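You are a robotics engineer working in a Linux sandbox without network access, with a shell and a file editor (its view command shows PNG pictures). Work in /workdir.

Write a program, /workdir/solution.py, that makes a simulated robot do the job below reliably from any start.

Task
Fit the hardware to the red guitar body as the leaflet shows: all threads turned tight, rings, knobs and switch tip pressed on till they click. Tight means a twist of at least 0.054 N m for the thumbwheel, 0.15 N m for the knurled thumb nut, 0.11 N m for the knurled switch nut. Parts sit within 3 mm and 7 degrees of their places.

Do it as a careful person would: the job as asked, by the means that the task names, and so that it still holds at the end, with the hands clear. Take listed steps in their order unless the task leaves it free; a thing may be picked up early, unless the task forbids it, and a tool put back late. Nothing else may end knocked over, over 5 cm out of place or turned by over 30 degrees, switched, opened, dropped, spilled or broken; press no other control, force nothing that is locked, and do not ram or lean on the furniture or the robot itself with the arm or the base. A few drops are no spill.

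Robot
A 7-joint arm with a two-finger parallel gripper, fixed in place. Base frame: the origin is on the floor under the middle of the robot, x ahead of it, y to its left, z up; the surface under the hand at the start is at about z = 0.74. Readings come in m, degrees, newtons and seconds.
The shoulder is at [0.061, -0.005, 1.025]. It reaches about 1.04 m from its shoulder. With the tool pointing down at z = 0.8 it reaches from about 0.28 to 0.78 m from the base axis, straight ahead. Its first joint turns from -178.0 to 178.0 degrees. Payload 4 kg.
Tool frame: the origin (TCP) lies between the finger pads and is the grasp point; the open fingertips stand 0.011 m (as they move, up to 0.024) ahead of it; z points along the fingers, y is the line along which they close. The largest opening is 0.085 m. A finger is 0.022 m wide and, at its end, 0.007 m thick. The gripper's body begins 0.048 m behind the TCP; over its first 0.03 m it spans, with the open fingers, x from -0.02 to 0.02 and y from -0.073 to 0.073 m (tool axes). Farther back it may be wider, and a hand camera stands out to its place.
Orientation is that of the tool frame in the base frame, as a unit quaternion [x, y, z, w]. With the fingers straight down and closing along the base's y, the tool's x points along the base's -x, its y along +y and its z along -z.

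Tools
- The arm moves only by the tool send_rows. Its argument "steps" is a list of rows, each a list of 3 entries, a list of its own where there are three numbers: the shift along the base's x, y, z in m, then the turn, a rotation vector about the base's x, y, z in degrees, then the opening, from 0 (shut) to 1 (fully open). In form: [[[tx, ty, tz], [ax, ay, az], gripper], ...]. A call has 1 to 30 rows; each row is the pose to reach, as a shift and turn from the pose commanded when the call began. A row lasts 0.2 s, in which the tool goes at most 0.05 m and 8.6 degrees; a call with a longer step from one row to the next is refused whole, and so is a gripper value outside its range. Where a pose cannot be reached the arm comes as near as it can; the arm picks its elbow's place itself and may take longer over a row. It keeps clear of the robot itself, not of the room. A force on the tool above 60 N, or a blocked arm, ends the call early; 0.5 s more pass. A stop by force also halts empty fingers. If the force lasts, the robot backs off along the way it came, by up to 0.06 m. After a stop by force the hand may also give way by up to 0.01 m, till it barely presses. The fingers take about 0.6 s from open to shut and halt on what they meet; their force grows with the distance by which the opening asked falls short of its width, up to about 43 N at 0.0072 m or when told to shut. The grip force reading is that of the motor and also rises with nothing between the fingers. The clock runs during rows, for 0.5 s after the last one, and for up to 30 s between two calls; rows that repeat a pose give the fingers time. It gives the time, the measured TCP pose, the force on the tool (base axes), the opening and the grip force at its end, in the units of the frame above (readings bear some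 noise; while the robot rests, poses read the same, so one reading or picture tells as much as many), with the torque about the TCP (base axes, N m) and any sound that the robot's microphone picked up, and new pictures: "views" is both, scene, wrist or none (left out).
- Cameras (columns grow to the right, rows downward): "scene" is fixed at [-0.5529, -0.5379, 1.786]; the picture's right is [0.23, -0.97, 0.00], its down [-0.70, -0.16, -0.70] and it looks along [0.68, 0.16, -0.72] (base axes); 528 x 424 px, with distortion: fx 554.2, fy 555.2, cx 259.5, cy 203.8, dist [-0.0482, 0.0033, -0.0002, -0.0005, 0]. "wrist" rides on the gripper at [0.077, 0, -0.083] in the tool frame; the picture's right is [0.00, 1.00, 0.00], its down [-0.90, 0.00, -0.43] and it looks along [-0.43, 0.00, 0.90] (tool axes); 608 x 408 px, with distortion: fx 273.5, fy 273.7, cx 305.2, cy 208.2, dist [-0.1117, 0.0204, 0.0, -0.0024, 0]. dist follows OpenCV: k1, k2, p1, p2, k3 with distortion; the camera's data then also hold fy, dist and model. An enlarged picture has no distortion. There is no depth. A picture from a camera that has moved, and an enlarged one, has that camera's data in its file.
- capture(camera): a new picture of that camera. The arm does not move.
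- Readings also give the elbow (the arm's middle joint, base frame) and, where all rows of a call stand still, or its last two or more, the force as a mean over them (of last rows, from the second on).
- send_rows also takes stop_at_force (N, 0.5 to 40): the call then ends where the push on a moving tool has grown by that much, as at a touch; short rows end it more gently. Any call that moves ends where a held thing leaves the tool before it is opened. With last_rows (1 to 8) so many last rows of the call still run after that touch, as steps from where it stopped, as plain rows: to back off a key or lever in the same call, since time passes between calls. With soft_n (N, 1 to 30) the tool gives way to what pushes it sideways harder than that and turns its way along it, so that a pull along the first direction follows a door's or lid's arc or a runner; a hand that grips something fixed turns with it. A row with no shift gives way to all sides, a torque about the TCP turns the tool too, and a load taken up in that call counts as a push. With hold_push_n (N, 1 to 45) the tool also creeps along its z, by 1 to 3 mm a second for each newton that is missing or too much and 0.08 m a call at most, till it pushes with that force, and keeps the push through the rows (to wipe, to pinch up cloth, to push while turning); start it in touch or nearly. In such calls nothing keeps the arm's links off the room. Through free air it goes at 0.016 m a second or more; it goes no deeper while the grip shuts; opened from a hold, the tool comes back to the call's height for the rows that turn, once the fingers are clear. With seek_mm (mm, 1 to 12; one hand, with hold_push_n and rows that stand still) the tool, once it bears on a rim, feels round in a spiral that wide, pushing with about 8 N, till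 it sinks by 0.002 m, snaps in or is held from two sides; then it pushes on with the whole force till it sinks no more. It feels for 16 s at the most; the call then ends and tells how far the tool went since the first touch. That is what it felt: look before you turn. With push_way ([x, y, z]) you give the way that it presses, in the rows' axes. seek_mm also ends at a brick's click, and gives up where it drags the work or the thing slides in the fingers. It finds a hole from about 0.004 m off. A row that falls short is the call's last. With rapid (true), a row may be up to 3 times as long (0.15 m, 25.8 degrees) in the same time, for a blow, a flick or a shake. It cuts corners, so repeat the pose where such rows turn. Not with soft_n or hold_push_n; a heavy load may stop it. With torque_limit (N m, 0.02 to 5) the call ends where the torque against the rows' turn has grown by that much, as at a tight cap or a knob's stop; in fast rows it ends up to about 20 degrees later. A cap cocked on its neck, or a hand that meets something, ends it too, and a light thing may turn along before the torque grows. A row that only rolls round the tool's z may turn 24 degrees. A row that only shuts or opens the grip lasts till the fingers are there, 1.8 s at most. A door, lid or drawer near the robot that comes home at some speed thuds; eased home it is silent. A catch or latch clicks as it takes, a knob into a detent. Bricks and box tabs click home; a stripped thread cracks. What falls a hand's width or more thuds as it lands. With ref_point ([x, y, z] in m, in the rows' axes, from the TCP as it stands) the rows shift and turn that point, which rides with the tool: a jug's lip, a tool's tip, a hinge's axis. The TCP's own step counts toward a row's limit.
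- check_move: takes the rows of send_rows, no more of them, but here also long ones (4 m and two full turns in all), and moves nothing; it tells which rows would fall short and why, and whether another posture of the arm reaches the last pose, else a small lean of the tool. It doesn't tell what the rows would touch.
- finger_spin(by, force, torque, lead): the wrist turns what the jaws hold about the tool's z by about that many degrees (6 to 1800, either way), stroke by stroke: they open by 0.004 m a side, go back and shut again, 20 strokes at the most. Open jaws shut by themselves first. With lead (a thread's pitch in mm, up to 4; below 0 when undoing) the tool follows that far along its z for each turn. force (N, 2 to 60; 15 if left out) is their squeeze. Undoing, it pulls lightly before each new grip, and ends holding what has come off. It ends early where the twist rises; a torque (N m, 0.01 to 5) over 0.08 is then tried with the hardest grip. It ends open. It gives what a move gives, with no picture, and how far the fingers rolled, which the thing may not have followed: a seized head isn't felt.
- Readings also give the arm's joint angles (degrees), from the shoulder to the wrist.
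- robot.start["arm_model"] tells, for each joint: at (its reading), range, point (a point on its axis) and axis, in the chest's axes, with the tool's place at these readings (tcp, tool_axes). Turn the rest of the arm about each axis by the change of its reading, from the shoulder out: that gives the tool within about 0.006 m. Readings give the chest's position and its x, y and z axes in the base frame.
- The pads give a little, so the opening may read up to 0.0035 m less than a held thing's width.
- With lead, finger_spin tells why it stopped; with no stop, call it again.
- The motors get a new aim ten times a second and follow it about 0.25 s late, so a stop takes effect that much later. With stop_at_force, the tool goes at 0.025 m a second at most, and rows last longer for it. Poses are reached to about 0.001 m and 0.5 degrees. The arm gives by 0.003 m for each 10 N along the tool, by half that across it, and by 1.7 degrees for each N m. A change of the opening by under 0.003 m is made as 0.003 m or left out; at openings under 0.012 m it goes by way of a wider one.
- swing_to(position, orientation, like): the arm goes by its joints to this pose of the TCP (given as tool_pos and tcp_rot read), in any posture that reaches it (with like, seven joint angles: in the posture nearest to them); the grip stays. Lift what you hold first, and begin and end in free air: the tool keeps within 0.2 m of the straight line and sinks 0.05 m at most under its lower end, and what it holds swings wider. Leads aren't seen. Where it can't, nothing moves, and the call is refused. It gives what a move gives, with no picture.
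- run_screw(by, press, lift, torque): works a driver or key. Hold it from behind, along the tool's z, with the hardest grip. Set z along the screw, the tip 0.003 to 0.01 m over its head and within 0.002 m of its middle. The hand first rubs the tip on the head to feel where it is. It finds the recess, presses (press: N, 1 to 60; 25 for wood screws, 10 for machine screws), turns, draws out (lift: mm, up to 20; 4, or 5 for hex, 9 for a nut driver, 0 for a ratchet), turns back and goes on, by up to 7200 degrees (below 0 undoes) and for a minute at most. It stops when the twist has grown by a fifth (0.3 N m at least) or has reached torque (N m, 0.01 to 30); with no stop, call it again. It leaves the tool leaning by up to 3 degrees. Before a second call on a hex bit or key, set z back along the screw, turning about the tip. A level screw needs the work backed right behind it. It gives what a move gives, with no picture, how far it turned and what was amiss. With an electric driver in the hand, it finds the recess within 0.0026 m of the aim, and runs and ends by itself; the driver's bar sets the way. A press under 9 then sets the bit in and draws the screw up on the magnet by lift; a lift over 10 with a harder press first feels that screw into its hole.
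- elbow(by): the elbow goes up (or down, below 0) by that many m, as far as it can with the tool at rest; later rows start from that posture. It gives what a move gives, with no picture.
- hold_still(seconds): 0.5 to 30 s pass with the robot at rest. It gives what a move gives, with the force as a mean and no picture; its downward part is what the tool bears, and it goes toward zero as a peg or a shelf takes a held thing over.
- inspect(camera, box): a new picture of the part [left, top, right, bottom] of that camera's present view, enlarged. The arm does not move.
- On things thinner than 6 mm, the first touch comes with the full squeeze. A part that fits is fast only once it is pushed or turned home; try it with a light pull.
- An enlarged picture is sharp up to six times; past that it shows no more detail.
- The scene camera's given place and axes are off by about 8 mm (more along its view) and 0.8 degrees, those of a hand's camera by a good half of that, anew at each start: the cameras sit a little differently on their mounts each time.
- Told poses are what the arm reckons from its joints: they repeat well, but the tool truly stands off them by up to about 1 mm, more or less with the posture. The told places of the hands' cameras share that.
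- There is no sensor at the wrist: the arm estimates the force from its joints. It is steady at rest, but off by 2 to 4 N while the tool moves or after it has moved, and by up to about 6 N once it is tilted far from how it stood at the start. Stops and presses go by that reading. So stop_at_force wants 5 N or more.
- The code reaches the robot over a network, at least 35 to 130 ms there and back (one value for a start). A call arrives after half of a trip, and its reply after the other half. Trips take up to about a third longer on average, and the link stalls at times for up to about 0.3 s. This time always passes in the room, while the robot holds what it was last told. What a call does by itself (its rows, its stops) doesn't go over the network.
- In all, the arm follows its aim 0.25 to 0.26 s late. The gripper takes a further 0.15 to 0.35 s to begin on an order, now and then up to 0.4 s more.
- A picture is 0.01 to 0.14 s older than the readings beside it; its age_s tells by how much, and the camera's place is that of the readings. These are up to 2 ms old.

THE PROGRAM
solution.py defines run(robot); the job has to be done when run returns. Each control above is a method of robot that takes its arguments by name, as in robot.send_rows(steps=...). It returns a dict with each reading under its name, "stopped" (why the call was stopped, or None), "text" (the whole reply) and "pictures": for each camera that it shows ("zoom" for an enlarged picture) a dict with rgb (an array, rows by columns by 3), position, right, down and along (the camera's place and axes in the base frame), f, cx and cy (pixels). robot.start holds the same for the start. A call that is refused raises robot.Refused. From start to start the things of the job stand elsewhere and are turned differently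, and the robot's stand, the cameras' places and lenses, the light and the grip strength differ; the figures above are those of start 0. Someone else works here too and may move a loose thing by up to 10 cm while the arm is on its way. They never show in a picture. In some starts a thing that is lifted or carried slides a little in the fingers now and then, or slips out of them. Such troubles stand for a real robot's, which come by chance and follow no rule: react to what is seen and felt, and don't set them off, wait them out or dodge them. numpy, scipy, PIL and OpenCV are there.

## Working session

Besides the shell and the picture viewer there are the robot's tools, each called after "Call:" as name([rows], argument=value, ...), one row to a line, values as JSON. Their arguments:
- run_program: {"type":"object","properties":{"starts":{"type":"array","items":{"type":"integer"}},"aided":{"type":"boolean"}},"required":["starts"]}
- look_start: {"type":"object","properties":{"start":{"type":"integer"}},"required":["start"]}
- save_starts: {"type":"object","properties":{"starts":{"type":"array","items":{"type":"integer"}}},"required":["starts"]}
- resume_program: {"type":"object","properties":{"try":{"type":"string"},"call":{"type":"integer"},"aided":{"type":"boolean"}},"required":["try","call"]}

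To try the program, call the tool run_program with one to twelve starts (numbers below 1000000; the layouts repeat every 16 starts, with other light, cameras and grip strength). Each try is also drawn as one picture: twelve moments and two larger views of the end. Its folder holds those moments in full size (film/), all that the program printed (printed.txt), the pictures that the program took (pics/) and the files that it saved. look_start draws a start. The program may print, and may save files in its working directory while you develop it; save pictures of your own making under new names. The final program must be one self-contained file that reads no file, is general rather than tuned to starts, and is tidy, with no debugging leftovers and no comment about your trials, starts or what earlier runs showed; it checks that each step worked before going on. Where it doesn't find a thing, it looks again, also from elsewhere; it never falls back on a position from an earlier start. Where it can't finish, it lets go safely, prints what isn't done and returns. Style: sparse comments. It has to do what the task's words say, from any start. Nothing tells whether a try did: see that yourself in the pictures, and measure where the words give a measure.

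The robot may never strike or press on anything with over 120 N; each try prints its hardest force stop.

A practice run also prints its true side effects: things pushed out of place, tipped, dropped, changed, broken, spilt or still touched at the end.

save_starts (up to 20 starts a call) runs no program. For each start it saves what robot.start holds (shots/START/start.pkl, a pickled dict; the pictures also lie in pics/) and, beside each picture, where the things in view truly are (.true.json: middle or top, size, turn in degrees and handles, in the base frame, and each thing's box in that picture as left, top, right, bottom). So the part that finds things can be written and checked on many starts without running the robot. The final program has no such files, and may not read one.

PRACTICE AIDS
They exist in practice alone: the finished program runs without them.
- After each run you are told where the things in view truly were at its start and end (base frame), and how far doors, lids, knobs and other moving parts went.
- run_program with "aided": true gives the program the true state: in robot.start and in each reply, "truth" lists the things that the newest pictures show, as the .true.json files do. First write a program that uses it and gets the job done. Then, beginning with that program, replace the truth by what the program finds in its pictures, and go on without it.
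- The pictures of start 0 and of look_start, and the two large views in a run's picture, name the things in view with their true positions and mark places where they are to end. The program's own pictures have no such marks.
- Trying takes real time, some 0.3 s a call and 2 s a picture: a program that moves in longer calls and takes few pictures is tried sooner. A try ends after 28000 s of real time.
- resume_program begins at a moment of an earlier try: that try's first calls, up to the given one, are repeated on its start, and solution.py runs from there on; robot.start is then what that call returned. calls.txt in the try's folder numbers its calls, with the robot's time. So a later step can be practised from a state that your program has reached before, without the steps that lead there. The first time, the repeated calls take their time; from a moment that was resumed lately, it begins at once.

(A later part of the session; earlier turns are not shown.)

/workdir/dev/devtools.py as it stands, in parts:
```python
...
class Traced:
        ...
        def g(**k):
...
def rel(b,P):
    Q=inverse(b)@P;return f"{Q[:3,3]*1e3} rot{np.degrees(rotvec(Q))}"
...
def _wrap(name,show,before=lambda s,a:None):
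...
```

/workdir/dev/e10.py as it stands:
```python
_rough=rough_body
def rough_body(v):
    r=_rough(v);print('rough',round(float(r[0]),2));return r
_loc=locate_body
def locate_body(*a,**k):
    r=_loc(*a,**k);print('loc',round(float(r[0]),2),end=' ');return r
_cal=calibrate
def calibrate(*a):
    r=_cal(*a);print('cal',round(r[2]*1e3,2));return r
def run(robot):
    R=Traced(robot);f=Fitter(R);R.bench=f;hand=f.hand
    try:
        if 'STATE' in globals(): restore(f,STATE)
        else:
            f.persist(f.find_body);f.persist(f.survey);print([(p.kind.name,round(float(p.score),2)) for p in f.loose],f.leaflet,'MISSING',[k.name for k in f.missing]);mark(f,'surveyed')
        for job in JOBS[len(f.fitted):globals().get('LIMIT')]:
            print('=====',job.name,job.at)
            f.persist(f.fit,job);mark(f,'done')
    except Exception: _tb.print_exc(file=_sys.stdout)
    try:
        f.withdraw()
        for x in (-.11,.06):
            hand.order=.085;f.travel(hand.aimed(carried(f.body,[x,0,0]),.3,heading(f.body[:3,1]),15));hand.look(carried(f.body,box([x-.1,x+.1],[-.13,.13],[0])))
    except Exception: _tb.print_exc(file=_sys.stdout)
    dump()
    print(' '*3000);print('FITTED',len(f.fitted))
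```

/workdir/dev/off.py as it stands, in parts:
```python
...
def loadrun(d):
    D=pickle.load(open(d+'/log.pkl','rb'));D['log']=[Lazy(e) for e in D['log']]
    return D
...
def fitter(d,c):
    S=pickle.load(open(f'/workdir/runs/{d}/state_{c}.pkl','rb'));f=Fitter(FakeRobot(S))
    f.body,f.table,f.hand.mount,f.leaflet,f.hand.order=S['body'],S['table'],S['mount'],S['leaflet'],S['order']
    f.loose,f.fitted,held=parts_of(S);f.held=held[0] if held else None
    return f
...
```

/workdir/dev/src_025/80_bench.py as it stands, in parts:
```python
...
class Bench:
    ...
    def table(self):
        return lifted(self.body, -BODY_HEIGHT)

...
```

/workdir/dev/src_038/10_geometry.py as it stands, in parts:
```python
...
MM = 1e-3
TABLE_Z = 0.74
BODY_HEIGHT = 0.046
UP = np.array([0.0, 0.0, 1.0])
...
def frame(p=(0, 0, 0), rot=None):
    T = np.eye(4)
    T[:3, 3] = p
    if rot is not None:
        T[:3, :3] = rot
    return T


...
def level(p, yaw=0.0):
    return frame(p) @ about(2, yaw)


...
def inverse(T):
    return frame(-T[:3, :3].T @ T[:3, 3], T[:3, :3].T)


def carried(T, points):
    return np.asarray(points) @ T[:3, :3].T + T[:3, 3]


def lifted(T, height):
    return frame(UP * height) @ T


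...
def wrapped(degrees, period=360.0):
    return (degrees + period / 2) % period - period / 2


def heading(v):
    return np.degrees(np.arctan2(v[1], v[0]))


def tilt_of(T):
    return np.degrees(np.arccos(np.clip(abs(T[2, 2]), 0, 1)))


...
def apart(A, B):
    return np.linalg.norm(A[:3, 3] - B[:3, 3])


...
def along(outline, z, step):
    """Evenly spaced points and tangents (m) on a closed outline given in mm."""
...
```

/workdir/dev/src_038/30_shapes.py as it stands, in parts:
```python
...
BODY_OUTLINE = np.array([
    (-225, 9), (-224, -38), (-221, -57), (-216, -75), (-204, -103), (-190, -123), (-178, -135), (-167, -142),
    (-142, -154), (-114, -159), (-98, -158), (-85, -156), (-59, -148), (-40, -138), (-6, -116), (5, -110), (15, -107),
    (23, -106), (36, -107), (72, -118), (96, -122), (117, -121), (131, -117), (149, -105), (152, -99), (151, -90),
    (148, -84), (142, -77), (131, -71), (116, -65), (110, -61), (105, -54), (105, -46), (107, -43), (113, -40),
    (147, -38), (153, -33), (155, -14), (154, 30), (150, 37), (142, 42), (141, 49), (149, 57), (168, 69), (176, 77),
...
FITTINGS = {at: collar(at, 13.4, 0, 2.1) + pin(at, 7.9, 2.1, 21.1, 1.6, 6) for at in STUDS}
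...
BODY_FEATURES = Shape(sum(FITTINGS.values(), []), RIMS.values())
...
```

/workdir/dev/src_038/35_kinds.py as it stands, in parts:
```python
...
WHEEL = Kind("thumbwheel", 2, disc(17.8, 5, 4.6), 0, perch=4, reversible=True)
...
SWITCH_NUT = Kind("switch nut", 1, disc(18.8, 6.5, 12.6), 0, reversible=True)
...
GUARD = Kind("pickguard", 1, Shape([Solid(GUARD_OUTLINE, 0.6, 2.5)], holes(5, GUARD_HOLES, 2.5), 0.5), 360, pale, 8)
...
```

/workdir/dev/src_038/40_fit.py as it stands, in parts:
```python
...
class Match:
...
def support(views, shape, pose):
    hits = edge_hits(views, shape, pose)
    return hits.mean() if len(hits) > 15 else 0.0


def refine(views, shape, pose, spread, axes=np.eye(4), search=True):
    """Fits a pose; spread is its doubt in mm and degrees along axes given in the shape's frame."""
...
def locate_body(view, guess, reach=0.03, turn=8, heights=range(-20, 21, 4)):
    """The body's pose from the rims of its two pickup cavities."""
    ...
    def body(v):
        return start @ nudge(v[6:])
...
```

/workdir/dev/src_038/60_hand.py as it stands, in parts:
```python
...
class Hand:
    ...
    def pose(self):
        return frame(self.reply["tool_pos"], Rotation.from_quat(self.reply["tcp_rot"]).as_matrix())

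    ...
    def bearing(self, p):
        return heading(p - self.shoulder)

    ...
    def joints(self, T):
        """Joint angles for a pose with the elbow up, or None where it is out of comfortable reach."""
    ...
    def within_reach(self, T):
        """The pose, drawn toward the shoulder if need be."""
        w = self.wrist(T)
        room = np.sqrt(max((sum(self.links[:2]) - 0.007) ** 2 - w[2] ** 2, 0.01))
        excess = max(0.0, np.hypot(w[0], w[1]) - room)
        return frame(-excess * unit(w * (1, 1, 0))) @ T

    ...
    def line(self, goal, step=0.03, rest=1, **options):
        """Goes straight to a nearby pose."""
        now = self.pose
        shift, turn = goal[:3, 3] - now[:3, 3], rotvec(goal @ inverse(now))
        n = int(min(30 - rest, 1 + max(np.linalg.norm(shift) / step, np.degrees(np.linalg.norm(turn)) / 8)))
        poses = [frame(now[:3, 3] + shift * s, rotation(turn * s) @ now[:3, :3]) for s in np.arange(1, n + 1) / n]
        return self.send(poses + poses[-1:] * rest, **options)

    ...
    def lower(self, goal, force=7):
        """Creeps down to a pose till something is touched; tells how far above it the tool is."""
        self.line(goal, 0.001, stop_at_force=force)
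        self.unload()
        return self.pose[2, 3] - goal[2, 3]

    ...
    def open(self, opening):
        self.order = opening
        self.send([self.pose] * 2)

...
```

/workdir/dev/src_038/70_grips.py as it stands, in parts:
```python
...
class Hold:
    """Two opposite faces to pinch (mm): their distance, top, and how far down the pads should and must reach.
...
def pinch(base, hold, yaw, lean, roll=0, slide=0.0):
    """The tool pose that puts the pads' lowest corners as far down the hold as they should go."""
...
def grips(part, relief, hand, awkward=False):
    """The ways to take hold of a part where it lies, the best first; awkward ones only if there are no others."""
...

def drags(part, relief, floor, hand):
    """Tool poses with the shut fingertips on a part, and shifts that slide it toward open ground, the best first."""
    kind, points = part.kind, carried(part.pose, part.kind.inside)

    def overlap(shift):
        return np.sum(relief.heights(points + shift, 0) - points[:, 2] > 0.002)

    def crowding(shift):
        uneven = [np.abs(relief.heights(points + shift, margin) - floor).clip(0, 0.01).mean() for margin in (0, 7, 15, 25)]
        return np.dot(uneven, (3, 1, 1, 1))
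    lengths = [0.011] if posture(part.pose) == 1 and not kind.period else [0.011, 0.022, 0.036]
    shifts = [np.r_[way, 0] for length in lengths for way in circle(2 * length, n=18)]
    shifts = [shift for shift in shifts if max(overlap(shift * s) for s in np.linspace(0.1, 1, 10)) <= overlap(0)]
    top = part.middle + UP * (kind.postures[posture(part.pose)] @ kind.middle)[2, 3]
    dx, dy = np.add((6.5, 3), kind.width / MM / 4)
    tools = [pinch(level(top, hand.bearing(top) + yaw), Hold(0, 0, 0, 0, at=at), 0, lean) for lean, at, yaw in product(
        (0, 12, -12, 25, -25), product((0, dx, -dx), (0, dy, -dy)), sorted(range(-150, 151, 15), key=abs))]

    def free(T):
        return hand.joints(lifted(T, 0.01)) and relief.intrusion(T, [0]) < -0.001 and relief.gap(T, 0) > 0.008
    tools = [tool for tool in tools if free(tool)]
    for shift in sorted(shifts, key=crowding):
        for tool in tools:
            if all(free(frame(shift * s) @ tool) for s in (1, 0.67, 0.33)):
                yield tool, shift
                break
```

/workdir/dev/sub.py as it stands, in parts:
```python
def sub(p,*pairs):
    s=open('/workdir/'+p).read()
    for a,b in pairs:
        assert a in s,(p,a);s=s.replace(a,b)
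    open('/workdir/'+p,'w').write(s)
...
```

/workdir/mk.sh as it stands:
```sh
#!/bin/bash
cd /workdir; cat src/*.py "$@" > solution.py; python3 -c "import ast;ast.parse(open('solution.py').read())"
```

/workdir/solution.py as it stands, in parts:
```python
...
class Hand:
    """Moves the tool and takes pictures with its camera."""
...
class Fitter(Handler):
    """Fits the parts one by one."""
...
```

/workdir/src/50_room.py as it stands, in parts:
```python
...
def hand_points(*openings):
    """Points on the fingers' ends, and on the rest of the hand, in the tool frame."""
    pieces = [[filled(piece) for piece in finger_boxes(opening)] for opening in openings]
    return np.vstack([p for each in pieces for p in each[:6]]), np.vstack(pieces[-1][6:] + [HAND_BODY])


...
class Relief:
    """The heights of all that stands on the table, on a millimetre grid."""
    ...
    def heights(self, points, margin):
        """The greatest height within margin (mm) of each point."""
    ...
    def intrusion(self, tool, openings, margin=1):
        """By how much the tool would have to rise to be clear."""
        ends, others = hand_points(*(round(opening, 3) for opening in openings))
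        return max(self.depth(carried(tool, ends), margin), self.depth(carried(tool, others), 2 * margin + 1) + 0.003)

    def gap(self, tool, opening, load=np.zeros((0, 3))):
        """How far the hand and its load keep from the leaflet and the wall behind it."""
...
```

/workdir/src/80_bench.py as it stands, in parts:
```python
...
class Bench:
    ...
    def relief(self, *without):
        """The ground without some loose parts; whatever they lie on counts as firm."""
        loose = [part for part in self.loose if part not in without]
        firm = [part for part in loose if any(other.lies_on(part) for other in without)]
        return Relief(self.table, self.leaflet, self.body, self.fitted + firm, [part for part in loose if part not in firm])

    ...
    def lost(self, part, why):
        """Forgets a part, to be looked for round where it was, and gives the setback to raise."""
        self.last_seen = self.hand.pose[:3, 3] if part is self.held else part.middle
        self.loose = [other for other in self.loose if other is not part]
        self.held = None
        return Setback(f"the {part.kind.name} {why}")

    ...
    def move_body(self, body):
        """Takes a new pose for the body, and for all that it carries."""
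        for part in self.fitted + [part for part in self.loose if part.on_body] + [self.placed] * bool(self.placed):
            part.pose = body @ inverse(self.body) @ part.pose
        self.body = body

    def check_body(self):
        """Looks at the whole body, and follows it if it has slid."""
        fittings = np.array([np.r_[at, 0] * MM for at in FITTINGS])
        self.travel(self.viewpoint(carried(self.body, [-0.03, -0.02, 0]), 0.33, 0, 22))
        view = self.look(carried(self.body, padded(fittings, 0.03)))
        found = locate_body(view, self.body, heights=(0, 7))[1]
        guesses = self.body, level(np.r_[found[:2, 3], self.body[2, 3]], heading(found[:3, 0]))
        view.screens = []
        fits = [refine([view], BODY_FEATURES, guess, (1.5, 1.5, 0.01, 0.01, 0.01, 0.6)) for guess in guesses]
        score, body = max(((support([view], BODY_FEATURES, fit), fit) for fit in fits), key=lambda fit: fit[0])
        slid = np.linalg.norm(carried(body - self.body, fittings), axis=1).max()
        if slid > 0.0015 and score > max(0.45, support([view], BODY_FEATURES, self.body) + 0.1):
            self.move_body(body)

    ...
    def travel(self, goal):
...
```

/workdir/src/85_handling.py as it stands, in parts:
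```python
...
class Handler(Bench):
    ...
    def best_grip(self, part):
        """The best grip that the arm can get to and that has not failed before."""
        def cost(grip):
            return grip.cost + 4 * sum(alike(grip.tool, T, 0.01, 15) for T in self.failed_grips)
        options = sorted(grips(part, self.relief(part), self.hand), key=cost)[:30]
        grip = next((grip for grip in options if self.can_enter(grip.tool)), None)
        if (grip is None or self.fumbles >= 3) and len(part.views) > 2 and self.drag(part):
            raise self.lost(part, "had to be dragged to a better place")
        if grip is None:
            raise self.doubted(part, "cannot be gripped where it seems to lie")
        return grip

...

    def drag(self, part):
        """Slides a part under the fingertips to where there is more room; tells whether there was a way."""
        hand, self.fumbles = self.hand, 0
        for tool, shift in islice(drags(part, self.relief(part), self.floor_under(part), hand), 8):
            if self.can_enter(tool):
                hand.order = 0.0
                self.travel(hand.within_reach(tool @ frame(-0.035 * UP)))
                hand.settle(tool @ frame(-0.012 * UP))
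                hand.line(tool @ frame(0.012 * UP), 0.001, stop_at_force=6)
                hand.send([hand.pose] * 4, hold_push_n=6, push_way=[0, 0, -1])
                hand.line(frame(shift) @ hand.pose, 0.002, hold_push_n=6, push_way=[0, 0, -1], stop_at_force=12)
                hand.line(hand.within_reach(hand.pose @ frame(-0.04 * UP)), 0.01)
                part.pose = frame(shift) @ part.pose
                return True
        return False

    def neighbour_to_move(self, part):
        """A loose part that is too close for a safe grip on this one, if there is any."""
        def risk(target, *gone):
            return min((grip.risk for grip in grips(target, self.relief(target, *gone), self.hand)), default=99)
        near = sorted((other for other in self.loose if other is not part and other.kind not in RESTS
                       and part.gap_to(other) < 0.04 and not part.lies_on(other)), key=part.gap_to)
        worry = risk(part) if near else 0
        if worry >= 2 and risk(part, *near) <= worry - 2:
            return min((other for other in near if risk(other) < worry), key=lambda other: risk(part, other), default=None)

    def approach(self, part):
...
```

```bash
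cd /workdir && cat > dev/t_body.py <<'EOF'
exec(open('/workdir/dev/off.py').read())
import re,collections
def last(d,c): return max(n for n in (int(re.findall(r'state_(\d+)',f)[0]) for f in glob.glob(f'/workdir/runs/{d}/state_*.pkl')) if n<=c)
rnd=np.random.default_rng(0);fittings=np.array([np.r_[at,0]*MM for at in FITTINGS])
def relocate(view,f,body,early,wide):
    view.screens=[] if early else [(p.kind.shape,body@inverse(f.body)@p.pose) for p in f.fitted]
    found=locate_body(view,body,heights=(0,7))[1]
    guesses=body,level(np.r_[found[:2,3],body[2,3]],heading(found[:3,0]))
    view.screens=[]
    fits=[refine([view],BODY_FEATURES,g,(1.5,1.5,.01,.01,.01,.6)) for g in guesses]
    return max(((support([view],BODY_FEATURES,x),x) for x in fits),key=lambda x:x[0])
for d in sys.argv[1:]:
    D=loadrun('/workdir/runs/'+d);calls={int(c) for c in re.findall(r'\[(\d+)\] check_body',open(f'/workdir/runs/{d}/printed.txt').read())};seen=set()
    for e in D['log']:
        if e['call'] in calls and 'pic' in e:
            f=fitter(d,last(d,e['call']));n=len(f.fitted)
            if n in seen or n<7: continue
            seen.add(n);view=e['view'];s0,ref=relocate(view,f,f.body,False,0);out=[]
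            priors=[ref@level(np.r_[rnd.uniform(-.015,.015,2),0],rnd.uniform(-6,6)) for _ in range(3)]
            for early in(False,True):
                out.append(' '.join(f'{np.linalg.norm(carried(b-ref,fittings),axis=1).max()*1e3:4.1f}({s:.2f})' for s,b in (relocate(view,f,P,early,0) for P in priors)))
            print(d,n,f'{s0:.2f}',' || '.join(out),flush=True)
EOF
timeout 560 python3 dev/t_body.py 039_start110 039_start105 039_start108 039_start99
```

```text
039_start110 7 0.71  0.1(0.71)  0.0(0.71)  0.0(0.71) ||  0.1(0.71)  0.0(0.71)  0.0(0.71)
039_start110 8 0.71  0.3(0.70)  0.3(0.70)  0.1(0.70) ||  0.3(0.70)  0.3(0.70)  0.1(0.70)
039_start110 9 0.75  0.0(0.75)  0.0(0.75)  0.0(0.75) ||  0.0(0.75)  0.0(0.75)  0.0(0.75)
039_start110 13 0.60  0.1(0.60)  0.1(0.60)  0.1(0.60) ||  0.1(0.60)  0.1(0.60)  0.1(0.60)
039_start110 14 0.51  0.1(0.52)  0.0(0.50)  0.1(0.51) ||  0.0(0.51)  0.2(0.51)  0.2(0.51)
039_start110 15 0.54  0.1(0.53)  0.2(0.54)  0.1(0.55) ||  0.1(0.56)  0.1(0.56)  0.1(0.55)
039_start110 19 0.46  0.1(0.46)  0.2(0.46)  0.2(0.48) ||  0.3(0.46)  0.2(0.46)  0.2(0.46)
039_start105 8 0.72  0.1(0.71)  0.0(0.72)  0.0(0.72) ||  0.1(0.71)  0.0(0.72)  0.0(0.72)
039_start105 10 0.74  0.0(0.74)  0.0(0.74)  0.1(0.74) ||  0.0(0.74)  0.1(0.74)  0.0(0.74)
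039_start105 14 0.54  0.4(0.54)  1.6(0.52)  0.2(0.54) ||  0.3(0.53)  0.0(0.54)  0.1(0.54)
039_start105 17 0.48  0.3(0.45)  0.2(0.45)  0.3(0.45) ||  0.2(0.47)  0.2(0.47)  0.5(0.46)
039_start108 9 0.78  0.0(0.77)  0.0(0.77)  0.1(0.77) ||  0.0(0.77)  0.0(0.77)  0.1(0.77)
039_start108 11 0.72  0.3(0.72)  0.3(0.72)  0.2(0.71) ||  0.3(0.71)  0.1(0.71)  0.2(0.72)
039_start108 12 0.71  0.2(0.70)  0.3(0.71)  0.1(0.70) ||  0.2(0.71)  0.1(0.71)  0.1(0.71)
039_start108 13 0.64  0.2(0.64)  0.1(0.64)  0.2(0.64) ||  0.2(0.63)  0.1(0.64)  0.2(0.63)
039_start108 15 0.58  0.1(0.57)  0.1(0.59)  0.8(0.55) ||  0.3(0.57)  0.0(0.59)  0.3(0.54)
039_start108 16 0.56  0.3(0.55)  0.2(0.56)  0.3(0.57) ||  0.3(0.55)  0.4(0.55)  0.2(0.56)
039_start99 7 0.73  0.1(0.73)  0.0(0.73)  0.0(0.73) ||  0.1(0.73)  0.0(0.73)  0.0(0.73)
039_start99 9 0.70  0.0(0.70)  0.1(0.70)  0.0(0.70) ||  0.0(0.70)  0.1(0.70)  0.0(0.70)
039_start99 15 0.60  1.0(0.58)  0.6(0.60)  0.8(0.61) ||  0.3(0.59)  0.9(0.60)  0.7(0.60)
039_start99 18 0.57  0.3(0.55)  0.4(0.57)  0.2(0.56) ||  0.2(0.56)  0.3(0.56)  0.3(0.56)
```

```bash
cd /workdir && cat > /tmp/ed2.py <<'EOF'
exec(open('dev/sub.py').read())
sub('src/70_grips.py',('''def drags(part, relief, floor, hand):
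''','''def free(tool, relief, hand):
    """Whether the shut hand has room at a pose."""
    return hand.joints(lifted(tool, 0.01)) and relief.intrusion(tool, [0]) < -0.001 and relief.gap(tool, 0) > 0.008


def drags(part, relief, floor, hand):
'''),('''
    def free(T):
        return hand.joints(lifted(T, 0.01)) and relief.intrusion(T, [0]) < -0.001 and relief.gap(T, 0) > 0.008
    tools = [tool for tool in tools if free(tool)]
''','''    tools = [tool for tool in tools if free(tool, relief, hand)]
'''),('''            if all(free(frame(shift * s) @ tool) for s in (1, 0.67, 0.33)):
                yield tool, shift
                break
''','''            if all(free(frame(shift * s) @ tool, relief, hand) for s in (1, 0.67, 0.33)):
                yield tool, shift
                break


def pushers(spot, way, relief, hand):
    """Tool poses with the shut fingertips just short of a spot on the body's side."""
    for lean, yaw in product((0, 12, -12, 25, 38), sorted(range(-120, 121, 20), key=abs)):
        tool = pinch(level(spot - 0.016 * UP, hand.bearing(spot) + yaw), Hold(0, 0, 0, 0), 0, lean)
        ends = carried(tool, hand_points(0)[0]) - spot
        tool = frame(-way * (0.005 + (ends[ends[:, 2] < 0.002] @ way).max())) @ tool
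        if free(tool, relief, hand):
            yield tool


def pushed(body, spot, way, length):
    """Where the body comes to lie when a spot on its side is pushed."""
    centre, gyration = carried(body, [-0.05, 0, 0]), 0.13
    lever = np.cross(spot - centre, way)[2] / gyration
    shift = length / (1 + lever ** 2)
    return level(centre + shift * way, np.degrees(shift * lever / gyration)) @ frame(-centre) @ body
'''))
sub('src/85_handling.py',('''        if (grip is None or self.fumbles >= 3) and len(part.views) > 2 and self.drag(part):
            raise self.lost(part, "had to be dragged to a better place")
''','''        if (grip is None or self.fumbles >= 3) and len(part.views) > 2:
            self.fumbles = 0
            if self.push_body(part) or self.drag(part):
                raise self.lost(part, "had to be given more room")
'''),('''    def drag(self, part):
        """Slides a part under the fingertips to where there is more room; tells whether there was a way."""
        hand, self.fumbles = self.hand, 0
''','''    def risk(self, part, *gone):
        return min((grip.risk for grip in grips(part, self.relief(part, *gone), self.hand)), default=99)

    def push_body(self, part):
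        """Slides the body a little away from a part that lies close beside it; tells whether that was of use."""
        hand, body, (edge, ways) = self.hand, self.body, along(BODY_OUTLINE, 0, 3)
        corners = carried(inverse(body) @ part.pose, part.kind.corners)
        gaps = np.linalg.norm((edge[:, None] - corners)[..., :2], axis=2).min(1)
        if part.on_body or gaps.min() > 0.03:
            return False
        spot, way = carried(body, edge[gaps.argmin()]), body[:3, :3] @ np.cross(UP, ways[gaps.argmin()])
        others = [other for other in self.loose if other is not part and not other.on_body]
        ground, outcomes = Relief(self.table, self.leaflet, lifted(body, -0.1), [], others), [(self.risk(part), 0.0)]
        for length in (0.01, 0.02, 0.03, 0.04):
            self.move_body(pushed(body, spot, way, length))
            if (ground.heights(carried(self.body, edge), 4).max() > TABLE_Z + 0.006
                    or apart(self.body, lifted(self.table, BODY_HEIGHT)) > 0.035):
                break
            outcomes.append((self.risk(part) + 80 * length, length))
        self.move_body(body)
        length, tool = min(outcomes)[1], next(filter(self.can_enter, pushers(spot, way, self.relief(), hand)), None)
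        if not length or tool is None:
            return False
        hand.order = 0.0
        self.travel(hand.within_reach(lifted(tool, 0.04)))
        if hand.lower(tool) < 0.003:
            hand.line(frame(way * (length + 0.008)) @ tool, 0.002, stop_at_force=25)
            self.move_body(pushed(body, spot, way, (hand.pose - tool)[:3, 3] @ way - 0.008))
            hand.line(frame(-0.005 * way) @ hand.pose)
        hand.line(hand.within_reach(lifted(hand.pose, 0.04)), 0.01)
        return True

    def drag(self, part):
        """Slides a part under the fingertips to where there is more room; tells whether there was a way."""
        hand = self.hand
'''),('''        def risk(target, *gone):
            return min((grip.risk for grip in grips(target, self.relief(target, *gone), self.hand)), default=99)
        near =''','''        near ='''),('''        worry = risk(part) if near else 0
        if worry >= 2 and risk(part, *near) <= worry - 2:
            return min((other for other in near if risk(other) < worry), key=lambda other: risk(part, other), default=None)
''','''        worry = self.risk(part) if near else 0
        if worry >= 2 and self.risk(part, *near) <= worry - 2:
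            easier = [other for other in near if self.risk(other) < worry]
            return min(easier, key=lambda other: self.risk(part, other), default=None)
'''))
sub('src/80_bench.py',('''        found = locate_body(view, self.body, heights=(0, 7))[1]
        guesses = self.body, level(np.r_[found[:2, 3], self.body[2, 3]], heading(found[:3, 0]))
        view.screens = []
''','''        view.screens = []
        found = locate_body(view, self.body, heights=(0, 7))[1]
        guesses = self.body, level(np.r_[found[:2, 3], self.body[2, 3]], heading(found[:3, 0]))
'''),('score > max(0.45, support([view], BODY_FEATURES, self.body) + 0.1)','score > max(0.4, support([view], BODY_FEATURES, self.body) + 0.1)'))
EOF
python3 /tmp/ed2.py; cat dev/mkres.py; cat > dev/t_push.py <<'EOF'
exec(open('/workdir/dev/off.py').read())
import re,collections
def last(d,c): return max(n for n in (int(re.findall(r'state_(\d+)',f)[0]) for f in glob.glob(f'/workdir/runs/{d}/state_*.pkl')) if n<=c)
class Stop(Exception): pass
def trial(d,c,kind,x,y,yaw=0,z=.004,show=True):
    f=fitter(d,last(d,c));p=next(p for p in f.loose if p.kind is kind);p.pose=f.table@level([x,y,z],yaw)@kind.lying
    R=[];r0=f.risk;f.risk=lambda *a:(R.append(round(float(r0(*a)),1)),R[-1])[1]
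    def tr(T): raise Stop(f'tilt {tilt_of(T):.0f} yaw {wrapped(heading(T[:3,0])-f.hand.bearing(T[:3,3])):.0f}')
    f.travel=tr;t0=time.time()
    try: out=f.push_body(p)
    except Stop as e: out=e
    print(d,kind.name,round(x*1e3),round(y*1e3),R,out,f'{time.time()-t0:.0f}s',flush=True)
if len(sys.argv)<2:
    trial('039_start106',230,SWITCH_NUT,.0973,.1357)
    trial('039_start103',1700,GUARD,.1891,.129,-26.5)
    trial('039_start103',60,WHEEL,-.229,-.051)
else:
    e,w=along(BODY_OUTLINE,0,70)
    for p,t in zip(e,w): trial(sys.argv[1],100,SWITCH_NUT,*(p-.0085*np.cross(UP,t))[:2])
EOF
timeout 280 python3 dev/t_push.py; timeout 280 python3 dev/t_push.py 039_start106
```

```text
# usage: mkres.py rundir call exp.py  -> solution.py with STATE embedded
import sys,base64,subprocess
d,c,e=sys.argv[1:4]
b=base64.b64encode(open(f'/workdir/runs/{d}/state_{c}.pkl','rb').read()).decode()
open('/workdir/dev/_state.py','w').write(f"import base64\nSTATE=pickle.loads(base64.b64decode('{b}'))\n")
subprocess.run(['/workdir/mk.sh','dev/devtools.py','dev/_state.py',e])
039_start106 switch nut 97 136 [99.0, 3.3, 0.0, 0.0, 0.0] tilt 12 yaw -1 3s
039_start103 pickguard 189 129 [9.4, 99.0, 99.0, 9.4, 5.7] tilt 12 yaw 0 1s
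039_start103 thumbwheel -229 -51 [99.0, 3.4, 0.4, 0.4] tilt 0 yaw -3 1s
039_start106 switch nut -233 -26 [99.0, 1.0, 0.0, 0.0] tilt 0 yaw -2 2s
039_start106 switch nut -216 -97 [99.0, 1.0] tilt 0 yaw -2 2s
039_start106 switch nut -166 -152 [99.0] False 1s
039_start106 switch nut -94 -166 [99.0] False 1s
039_start106 switch nut -26 -139 [99.0] False 1s
039_start106 switch nut 32 -115 [99.0, 6.0] tilt 0 yaw -0 3s
039_start106 switch nut 101 -130 [6.0, 0.0, 0.0] tilt 0 yaw 1 2s
039_start106 switch nut 158 -84 [6.0, 3.7, 0.0, 0.0, 0.0] tilt 0 yaw 1 2s
039_start106 switch nut 112 -50 [99.0, 99.0, 99.0, 99.0] False 6s
039_start106 switch nut 163 -11 [99.0, 3.0] tilt 0 yaw 2 2s
039_start106 switch nut 150 46 [99.0, 99.0, 7.6] tilt 12 yaw -38 4s
039_start106 switch nut 190 107 [6.0, 3.3, 0.0] tilt 12 yaw 1 2s
039_start106 switch nut 120 137 [99.0, 5.5, 0.0, 0.0, 0.0] tilt 12 yaw -0 2s
039_start106 switch nut 50 120 [99.0, 99.0, 4.0, 0.0, 0.0] tilt 0 yaw 19 4s
039_start106 switch nut -9 130 [99.0, 6.0, 2.0, 0.3] tilt 12 yaw 1 3s
039_start106 switch nut -74 160 [99.0, 99.0, 99.0, 99.0, 99.0] False 5s
039_start106 switch nut -149 160 [99.0, 99.0, 99.0, 99.0, 99.0] False 4s
039_start106 switch nut -207 115 [99.0, 3.0, 0.0, 0.0] tilt 0 yaw 39 3s
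039_start106 switch nut -231 45 [99.0, 0.0, 0.0, 0.0] tilt 0 yaw -2 2s
```

```bash
cd /workdir && sed -i 's/for length in (0.01, 0.02, 0.03, 0.04):/for length in (0.006, 0.012, 0.02, 0.03, 0.04):/; s/ground.heights(carried(self.body, edge), 4)/ground.heights(carried(self.body, edge), 2)/' src/85_handling.py && sed -n 224,232p runs/039_start106/calls.txt | cut -c1-120
cat >> dev/devtools.py <<'EOF'
_wrap('push_body',lambda s,a,r,b:f'{r} predicted {rel(b,s.body)}',lambda s,a:s.body)
EOF
cat > dev/e20.py <<'EOF'
_restore=restore
def restore(f,S):
    _restore(f,S);p=next(p for p in f.loose if p.kind is SWITCH_NUT);f.loose.remove(p);f.last_seen=carried(f.table,[.09,.13,0]);f.hand.order=.085
LIMIT=5
EOF
cat dev/e20.py dev/e10.py > dev/_e.py; python3 dev/mkres.py 039_start106 214 dev/_e.py
```

```text
224 498.6 s send_rows
225 500.2 s send_rows
226 501.7 s send_rows
227 503.3 s send_rows
228 503.4 s check_move
229 506.6 s send_rows
230 506.7 s inspect
231 507.8 s check_move
232 511.1 s send_rows
```

Call:
resume_program(try="039_start106", call=229, aided=true)

```text
start 106: the program ran to its end; ended at 790 s after 112 calls; force stops 0; side effects: none; picture: runs/040_start106/film.png
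truly, at the start (base frame, m): pickup pad middle [0.117, -0.692, 0.744], turned -42.0 degrees; silver pickup middle [0.034, -0.605, 0.751], turned 48.0 degrees; pickup pad middle [0.545, -0.177, 0.744], turned -152.0 degrees; black pickup middle [0.575, -0.091, 0.751], turned 70.0 degrees; guitar bridge middle [0.758, -0.147, 0.747], turned -122.0 degrees; tailpiece middle [0.802, -0.423, 0.747], turned -173.0 degrees; switch washer middle [0.21, -0.694, 0.749], turned -135.0 degrees; pickguard middle [0.322, -0.743, 0.749], turned -135.0 degrees; pickup ring middle [0.173, -0.619, 0.743], turned 59.0 degrees; pickup ring middle [0.61, -0.257, 0.743], turned -133.0 degrees; thumbwheel middle [0.643, -0.176, 0.751], turned -135.0 degrees; knurled thumb nut middle [0.763, -0.298, 0.745], turned 173.0 degrees; thumbwheel middle [0.695, -0.156, 0.744], turned -144.0 degrees; knurled thumb nut middle [0.489, -0.121, 0.745], turned -83.0 degrees; gold knob middle [0.209, -0.409, 0.747], turned -18.0 degrees; gold knob middle [0.716, -0.274, 0.747], turned -9.0 degrees
truly, at the end (base frame, m): pickup pad middle [0.117, -0.692, 0.744], turned -42.0 degrees; silver pickup middle [0.034, -0.605, 0.751], turned 48.0 degrees; pickup pad middle [0.545, -0.177, 0.744], turned -152.0 degrees; black pickup middle [0.575, -0.091, 0.751], turned 70.0 degrees; guitar bridge middle [0.758, -0.147, 0.747], turned -122.0 degrees; tailpiece middle [0.519, -0.362, 0.796], turned -137.0 degrees; switch washer middle [0.39, -0.608, 0.787], turned -114.0 degrees; pickguard middle [0.322, -0.743, 0.749], turned -135.0 degrees; pickup ring middle [0.173, -0.619, 0.743], turned 59.0 degrees; pickup ring middle [0.61, -0.257, 0.743], turned -133.0 degrees; thumbwheel middle [0.512, -0.419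, 0.792], turned -177.0 degrees; knurled thumb nut middle [0.763, -0.298, 0.745], turned 173.0 degrees; thumbwheel middle [0.462, -0.365, 0.792], turned -170.0 degrees; knurled thumb nut middle [0.489, -0.121, 0.745], turned -83.0 degrees; gold knob middle [0.209, -0.409, 0.747], turned -18.0 degrees; gold knob middle [0.716, -0.274, 0.747], turned -9.0 degrees
                                                                                                                                                                                                                                                                                                                                                                                                                                                                                                                                                                                                                                                                                                                                                                                                                                                                                                                                                                                                                                                                                                                                                                                                                                                                                                                                                                                                                                                                                                                                                                                                                                                                                                                                                                                                                                                                                                                                                                                                                                                                                                                    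                                                                                                                                                                                                                                                                                                                                                                                                                                                                      
FITTED 5
```

```bash
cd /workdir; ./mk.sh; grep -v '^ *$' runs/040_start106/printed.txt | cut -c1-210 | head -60
```

```text
===== switch nut (129, 92)
   suspect n=20 top=1.10 score=0.86 at [ 97.2 135.7   7.6] z.up=1.00
 [228] hunt [ 97.1 135.5   0. ] found [('switch nut', '[ 97.1 135.6   4.3] rot[-1.1  2.5 47.3]', 0.86)]
 [228] scan [ 90. 130.   0.] found [('switch nut', '[ 97.1 135.6   4.3] rot[-1.1  2.5 47.3]', 0.86)]
 [228] hindrance None
   #231 send stop_a=7 p[ 92.4 145.1   9.3] F[0.7 1.7 0.7] w0.0 j=60,8  
   #232 send stop_a=25 p[ 96.3 124.2  14.4] F[ 8.5 -7.3  1.4] w0.0 j=54,11  
 [234] push_body True predicted [ 0.9 -7.1 -0. ] rot[ 0.   0.  -2.7]
 [234] approach FAILED sup [0.43, 0.85]
Setback: the switch nut had to be given more room.
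loc 0.89  [239] check_body [-0.6  1.3 -0. ] rot[ 0.  -0.   0.8] seen [(0.73, '[-0.6  1.3 -0. ] rot[ 0.  -0.   0.8]')]
   suspect n=20 top=1.18 score=0.86 at [ 97.3 135.9   7.7] z.up=1.00
 [252] hunt [ 97.4 135.5   0. ] found [('switch nut', '[ 97.2 135.6   4.5] rot[-3.3  3.8 81.2]', 0.86)]
 [252] scan [ 97.2 135.7   0. ] found [('switch nut', '[ 97.2 135.6   4.5] rot[-3.3  3.8 81.2]', 0.86)]
 [252] hindrance None
 [255] watch [ 97.6 136.2   4.4] rot[-0.   0.  85.1] sup 0.85
 [256] approach switch nut final=False risk=3.6 cost=12.9 tilt=10 width=19 open=30 held=[-10.1   0.   25.7]
   #258 send stop_a=8 p[ 92.6 151.2 -14.8] F[ 1.4  1.4 -0.1] w30.0 j=65,31  
 [260] grasp w=18.9 g=36
   #262 send stop_a=7 p[-184.2   10.6   27.5] F[0.3 1.4 3.7] w18.9 j=44,19  
 [265] set_aside [-183.    5.    0.] rot[  0.   0. 105.]
 [265] hindrance None
 [268] watch [-182.1    5.5   46.2] rot[-0.   0.  85.9] sup 0.88
 [269] approach switch nut final=True risk=0.0 cost=0.0 tilt=0 width=19 open=30 held=[ 0.   0.  24.8]
   #271 send stop_a=8 p[-183.4    6.    24.2] F[1.8 0.7 0.4] w28.4 j=60,13  
   #272 send stop_a=8 p[-182.9    4.6   25.5] F[ 1.6  1.  -0.2] w28.4 j=61,13  
 [274] grasp w=18.9 g=40
 [276] check_hold shift [-0.   0.4 -0. ] rot [-0. -0. -0.] sup [0.94, 0.95, 0.95] w=18.9
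 [277] sight_body [ 0.3 -0.1] sup 0.80 0.80
   #281 send stop_a=7 p[129.1  91.6  33.4] F[ 0.5 -1.  -0.5] w18.9 j=79,9 row 17: touch 
 [281] insert foot [0.2 0.3 6. ] rot[ 0.1 -0.2  0.1]
   #287 send stop_a=7 p[129.5  92.2  26.9] F[ 0.6  0.6 -0.1] w25.7 j=78,22  
   #313 fing by=14 torque=0.2 lead=0.05 p[129.4  91.7  27.1] F[0.7 0.4 0.2] w28.4 j=78,-4 the twist at the wrist rose to the torque asked for {'fingers rolled': 1.0, 'strokes': 2}
   #317 fing by=14 torque=0.2 lead=0.05 p[129.3  91.7  27.5] F[ 1.9  0.9 -2.3] w28.4 j=78,-3 the twist at the wrist rose to the torque asked for {'fingers rolled': 1.0, 'strokes': 2}
 [320] tighten True calls 37
 [321] sits True [0.3 0.1 0. ] rot[-0.4 -0.2  0.4] sup 0.88
== done at call 321 t=781
FITTED 5
```

View /workdir/runs/040_start106/film.png

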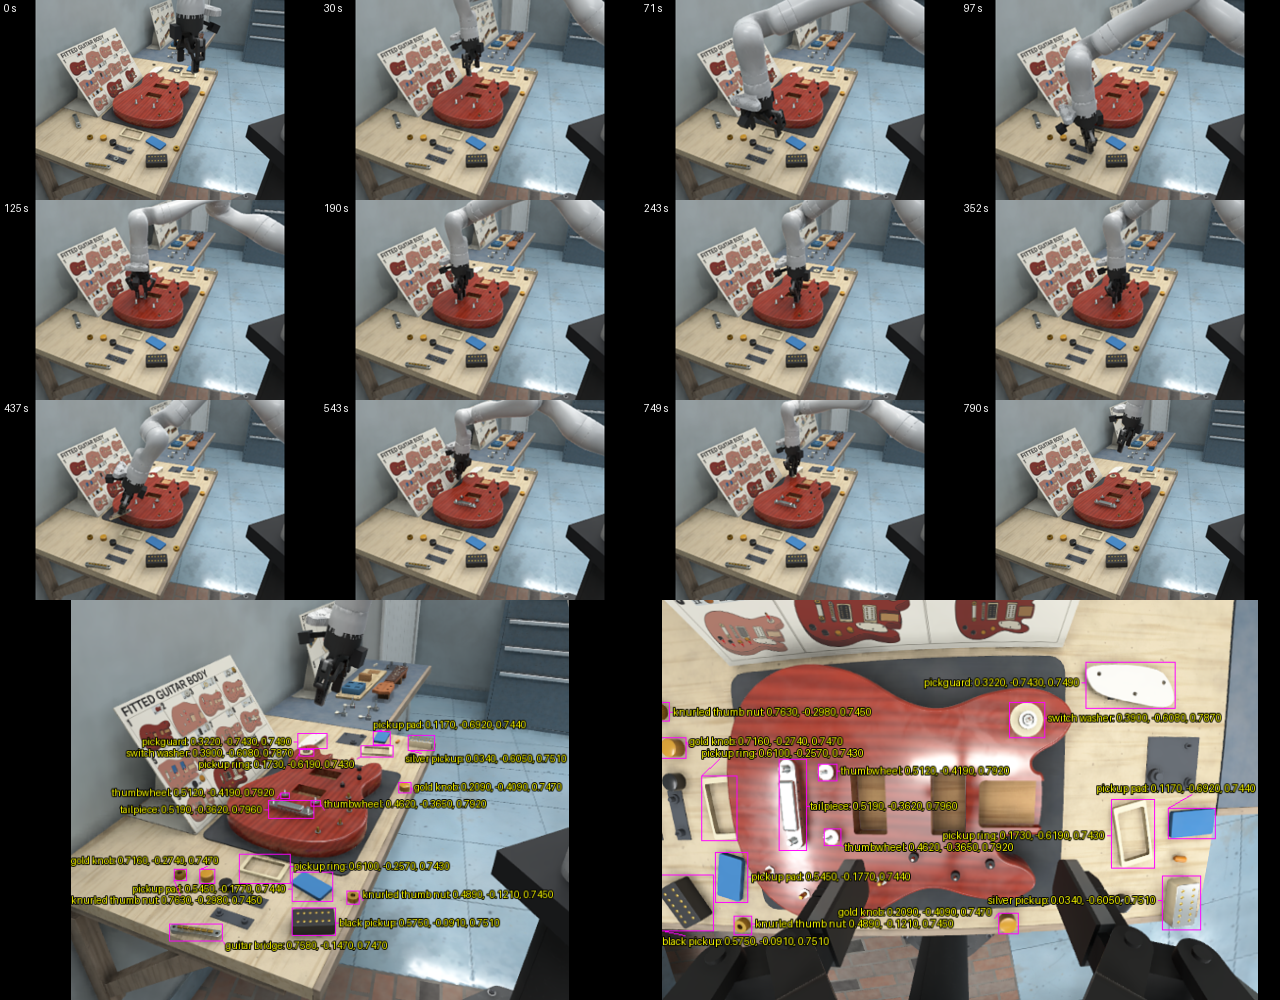

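```bash
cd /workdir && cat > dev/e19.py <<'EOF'
PATIENCE=4400
ARM=[None,None,0,set()]
_grasp=Fitter.grasp
def _g(s,part,grip):
    if ARM[1] is None: ARM[1]=np.random.default_rng(int(abs(s.robot.start['tool_pos'][0]*1e6)+abs(s.robot.start['tool_pos'][1]*1e4)+globals().get('SEED',0)))
    ARM[0]=None;_grasp(s,part,grip)
    if ARM[1].random()<globals().get('ODDS',.33) and s.hand.reply['clock']<3300 and len(s.fitted) not in ARM[3]: ARM[0]=ARM[1].uniform(0,7)
Fitter.grasp=_g
_send=Hand.send
def _s(s,poses,openings=None,**o):
    f=s.robot.bench
    if ARM[0] is None or not f.held or o or openings: return _send(s,poses,openings,**o)
    def gap(T): return min(-cv2.pointPolygonTest(np.float32(BODY_OUTLINE),tuple(p[:2]*1e3),True) for p in carried(inverse(f.body)@T@f.held.pose,f.held.kind.corners[::3]))
    all_=[s.pose]+list(poses);g=[gap(T) for T in all_]
    k=next((i for i in range(len(poses)) if g[i]>ARM[0]>=g[i+1]),None)
    if k is None: return _send(s,poses)
    t=(g[k]-ARM[0])/(g[k]-g[k+1]);T=all_[k].copy();T[:3,3]+=t*(all_[k+1]-all_[k])[:3,3]
    ARM[0]=None;ARM[3].add(len(f.fitted));w=s.width
    if _send(s,list(poses[:k])+[T,T]): return s.reply['stopped']
    _send(s,[s.pose]*2,[min(w+.008,.085)]*2);_send(s,[s.pose]*3);ARM[2]+=1
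    print('DROP',f.held.kind.name,carried(inverse(f.table),s.pose[:3,3])*1e3,f"t={s.reply['clock']:.0f} w={s.width*1e3:.0f}")
    s.reply['stopped']='the held thing left the tool';return s.reply['stopped']
Hand.send=_s
EOF
./mk.sh dev/devtools.py dev/truth.py dev/e19.py dev/e10.py && python3 -c "import ast;ast.parse(open('solution.py').read())"
```

```text
(no output)
```

Call:
run_program(starts=[112,113,114,115,116,117,118,120,121,122,124,127], aided=true)

```text
start 112: the program ran to its end; ended at 2844 s after 1523 calls; force stops 0; side effects: none; picture: runs/041_start112/film.png
truly, at the start (base frame, m): pickup pad middle [0.151, -0.432, 0.744], turned -133.0 degrees; silver pickup middle [0.024, -0.487, 0.751], turned 65.0 degrees; pickup pad middle [0.521, -0.099, 0.744], turned -130.0 degrees; black pickup middle [0.56, 0.051, 0.751], turned -163.0 degrees; guitar bridge middle [0.711, -0.276, 0.747], turned -122.0 degrees; tailpiece middle [0.798, -0.285, 0.747], turned 29.0 degrees; switch washer middle [0.162, -0.609, 0.746], turned -128.0 degrees; pickguard middle [0.286, -0.637, 0.749], turned -135.0 degrees; pickup ring middle [0.194, -0.532, 0.743], turned 26.0 degrees; pickup ring middle [0.595, -0.164, 0.743], turned -128.0 degrees; thumbwheel middle [0.614, -0.08, 0.747], turned -138.0 degrees; knurled thumb nut middle [0.707, -0.124, 0.745], turned -99.0 degrees; thumbwheel middle [0.655, -0.041, 0.744], turned -141.0 degrees; knurled thumb nut middle [0.526, -0.008, 0.745], turned -150.0 degrees; gold knob middle [0.104, -0.554, 0.747], turned -91.0 degrees; gold knob middle [0.71, -0.208, 0.747], turned -126.0 degrees
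truly, at the end (base frame, m): pickup pad middle [0.151, -0.432, 0.744], turned -133.0 degrees; silver pickup middle [0.024, -0.487, 0.751], turned 65.0 degrees; pickup pad middle [0.521, -0.099, 0.744], turned -130.0 degrees; black pickup middle [0.56, 0.051, 0.751], turned -163.0 degrees; guitar bridge middle [0.711, -0.276, 0.747], turned -122.0 degrees; tailpiece middle [0.486, -0.254, 0.795], turned 45.0 degrees; switch washer middle [0.366, -0.506, 0.787], turned -64.0 degrees; pickguard middle [0.286, -0.637, 0.749], turned -135.0 degrees; pickup ring middle [0.194, -0.532, 0.743], turned 26.0 degrees; pickup ring middle [0.581, -0.359, 0.79], turned -159.0 degrees; thumbwheel middle [0.428, -0.26, 0.792], turned -97.0 degrees; knurled thumb nut middle [0.547, -0.367, 0.791], turned 101.0 degrees; thumbwheel middle [0.481, -0.313, 0.792], turned -148.0 degrees; knurled thumb nut middle [0.514, -0.284, 0.801], turned 151.0 degrees; gold knob middle [0.104, -0.554, 0.747], turned -91.0 degrees; gold knob middle [0.71, -0.208, 0.747], turned -126.0 degrees
                                                                                                                                                                                                                                                                                                                                                                                                                                                                                                                                                                                                                                                                                                                                                                                                                                                                                                                                                                                                                                                                                                                                                                                                                                                                                                                                                                       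                                                                                                                                                                                                                                                                                                                                                                                                                                                                                                                                                                                                                                                                                                                                                                                                                                                                                                                                                                                                                                                                                                                                                                                                                   
FITTED 6

start 113: the program ran to its end; ended at 3024 s after 1512 calls; force stops 0; side effects: none; picture: runs/041_start113/film.png
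truly, at the start (base frame, m): pickup pad middle [0.525, -0.259, 0.744], turned -121.0 degrees; silver pickup middle [0.48, -0.343, 0.751], turned -74.0 degrees; pickup pad middle [0.431, 0.246, 0.744], turned -103.0 degrees; black pickup middle [0.439, 0.342, 0.751], turned -87.0 degrees; guitar bridge middle [0.781, 0.284, 0.747], turned -38.0 degrees; tailpiece middle [0.702, 0.321, 0.747], turned -179.0 degrees; switch washer middle [0.589, -0.342, 0.749], turned -90.0 degrees; pickguard middle [0.703, -0.298, 0.749], turned -90.0 degrees; pickup ring middle [0.646, -0.407, 0.745], turned 76.0 degrees; pickup ring middle [0.62, 0.258, 0.743], turned -116.0 degrees; thumbwheel middle [0.529, 0.33, 0.751], turned -90.0 degrees; knurled thumb nut middle [0.635, 0.356, 0.745], turned -35.0 degrees; thumbwheel middle [0.529, 0.38, 0.751], turned -90.0 degrees; knurled thumb nut middle [0.383, 0.191, 0.745], turned 98.0 degrees; gold knob middle [0.405, -0.421, 0.747], turned -155.0 degrees; gold knob middle [0.802, 0.371, 0.747], turned 88.0 degrees
truly, at the end (base frame, m): silver pickup middle [0.577, -0.057, 0.785], turned -88.0 degrees; black pickup middle [0.574, 0.033, 0.785], turned -88.0 degrees; guitar bridge middle [0.572, 0.077, 0.801], turned -88.0 degrees; tailpiece middle [0.57, 0.122, 0.795], turned 92.0 degrees; switch washer middle [0.673, -0.137, 0.787], turned -61.0 degrees; pickguard middle [0.504, -0.064, 0.794], turned -88.0 degrees; pickup ring middle [0.577, -0.057, 0.79], turned 93.0 degrees; pickup ring middle [0.574, 0.033, 0.79], turned -88.0 degrees; thumbwheel middle [0.609, 0.079, 0.792], turned -100.0 degrees; knurled thumb nut middle [0.529, 0.119, 0.801], turned -67.0 degrees; thumbwheel middle [0.535, 0.076, 0.792], turned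 178.0 degrees; knurled thumb nut middle [0.611, 0.123, 0.801], turned 70.0 degrees; gold knob middle [0.482, 0.019, 0.795], turned -152.0 degrees; gold knob middle [0.459, 0.066, 0.795], turned 75.0 degrees; black knob middle [0.457, 0.117, 0.795], turned 142.0 degrees; black knob middle [0.484, 0.162, 0.795], turned 43.0 degrees
                                                                                                                                                                                                                                                                                                                                                                                                                                                                                                                                                                                                                                                                                                                                                                                                                                                                                                                                                                                                                                                                                                                                                                                                                                                                                                                                                                                                                                                                                                                                                                                                                                                                                                                                                                                                                                                                                                                                                                                                                                                                                                                                                   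                                                                                                                                                                                                                                                                                                                                                                                                                                      
FITTED 20

start 114: the program ran to its end; ended at 2334 s after 1190 calls; force stops 0; side effects: none; picture: runs/041_start114/film.png
truly, at the start (base frame, m): pickup pad middle [0.077, -0.535, 0.744], turned 135.0 degrees; silver pickup middle [0.355, -0.71, 0.751], turned -147.0 degrees; pickup pad middle [0.489, -0.066, 0.744], turned -130.0 degrees; black pickup middle [0.539, -0.014, 0.751], turned 35.0 degrees; guitar bridge middle [0.698, -0.162, 0.747], turned -121.0 degrees; tailpiece middle [0.817, -0.29, 0.747], turned 110.0 degrees; switch washer middle [0.175, -0.588, 0.749], turned -135.0 degrees; pickguard middle [0.286, -0.637, 0.749], turned -135.0 degrees; pickup ring middle [0.233, -0.557, 0.743], turned -49.0 degrees; pickup ring middle [0.588, -0.151, 0.743], turned 35.0 degrees; thumbwheel middle [0.614, -0.078, 0.748], turned -130.0 degrees; knurled thumb nut middle [0.638, 0.032, 0.745], turned -76.0 degrees; thumbwheel middle [0.643, -0.035, 0.751], turned -135.0 degrees; knurled thumb nut middle [0.583, 0.023, 0.745], turned -24.0 degrees; gold knob middle [0.217, -0.719, 0.747], turned 60.0 degrees; gold knob middle [0.747, -0.249, 0.747], turned -177.0 degrees
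truly, at the end (base frame, m): silver pickup middle [0.36, -0.381, 0.785], turned -135.0 degrees; pickup pad middle [0.359, -0.382, 0.77], turned 45.0 degrees; black pickup middle [0.423, -0.317, 0.785], turned 45.0 degrees; guitar bridge middle [0.455, -0.286, 0.801], turned -135.0 degrees; tailpiece middle [0.485, -0.255, 0.795], turned -136.0 degrees; switch washer middle [0.365, -0.505, 0.787], turned -61.0 degrees; pickguard middle [0.305, -0.332, 0.794], turned -135.0 degrees; pickup ring middle [0.423, -0.317, 0.79], turned 45.0 degrees; pickup ring middle [0.36, -0.381, 0.79], turned 45.0 degrees; thumbwheel middle [0.428, -0.26, 0.792], turned -103.0 degrees; knurled thumb nut middle [0.456, -0.226, 0.801], turned -167.0 degrees; thumbwheel middle [0.481, -0.312, 0.792], turned -163.0 degrees; knurled thumb nut middle [0.514, -0.284, 0.801], turned -76.0 degrees; gold knob middle [0.37, -0.211, 0.795], turned 34.0 degrees; gold knob middle [0.351, -0.26, 0.795], turned 160.0 degrees; black knob middle [0.406, -0.175, 0.795], turned 95.0 degrees
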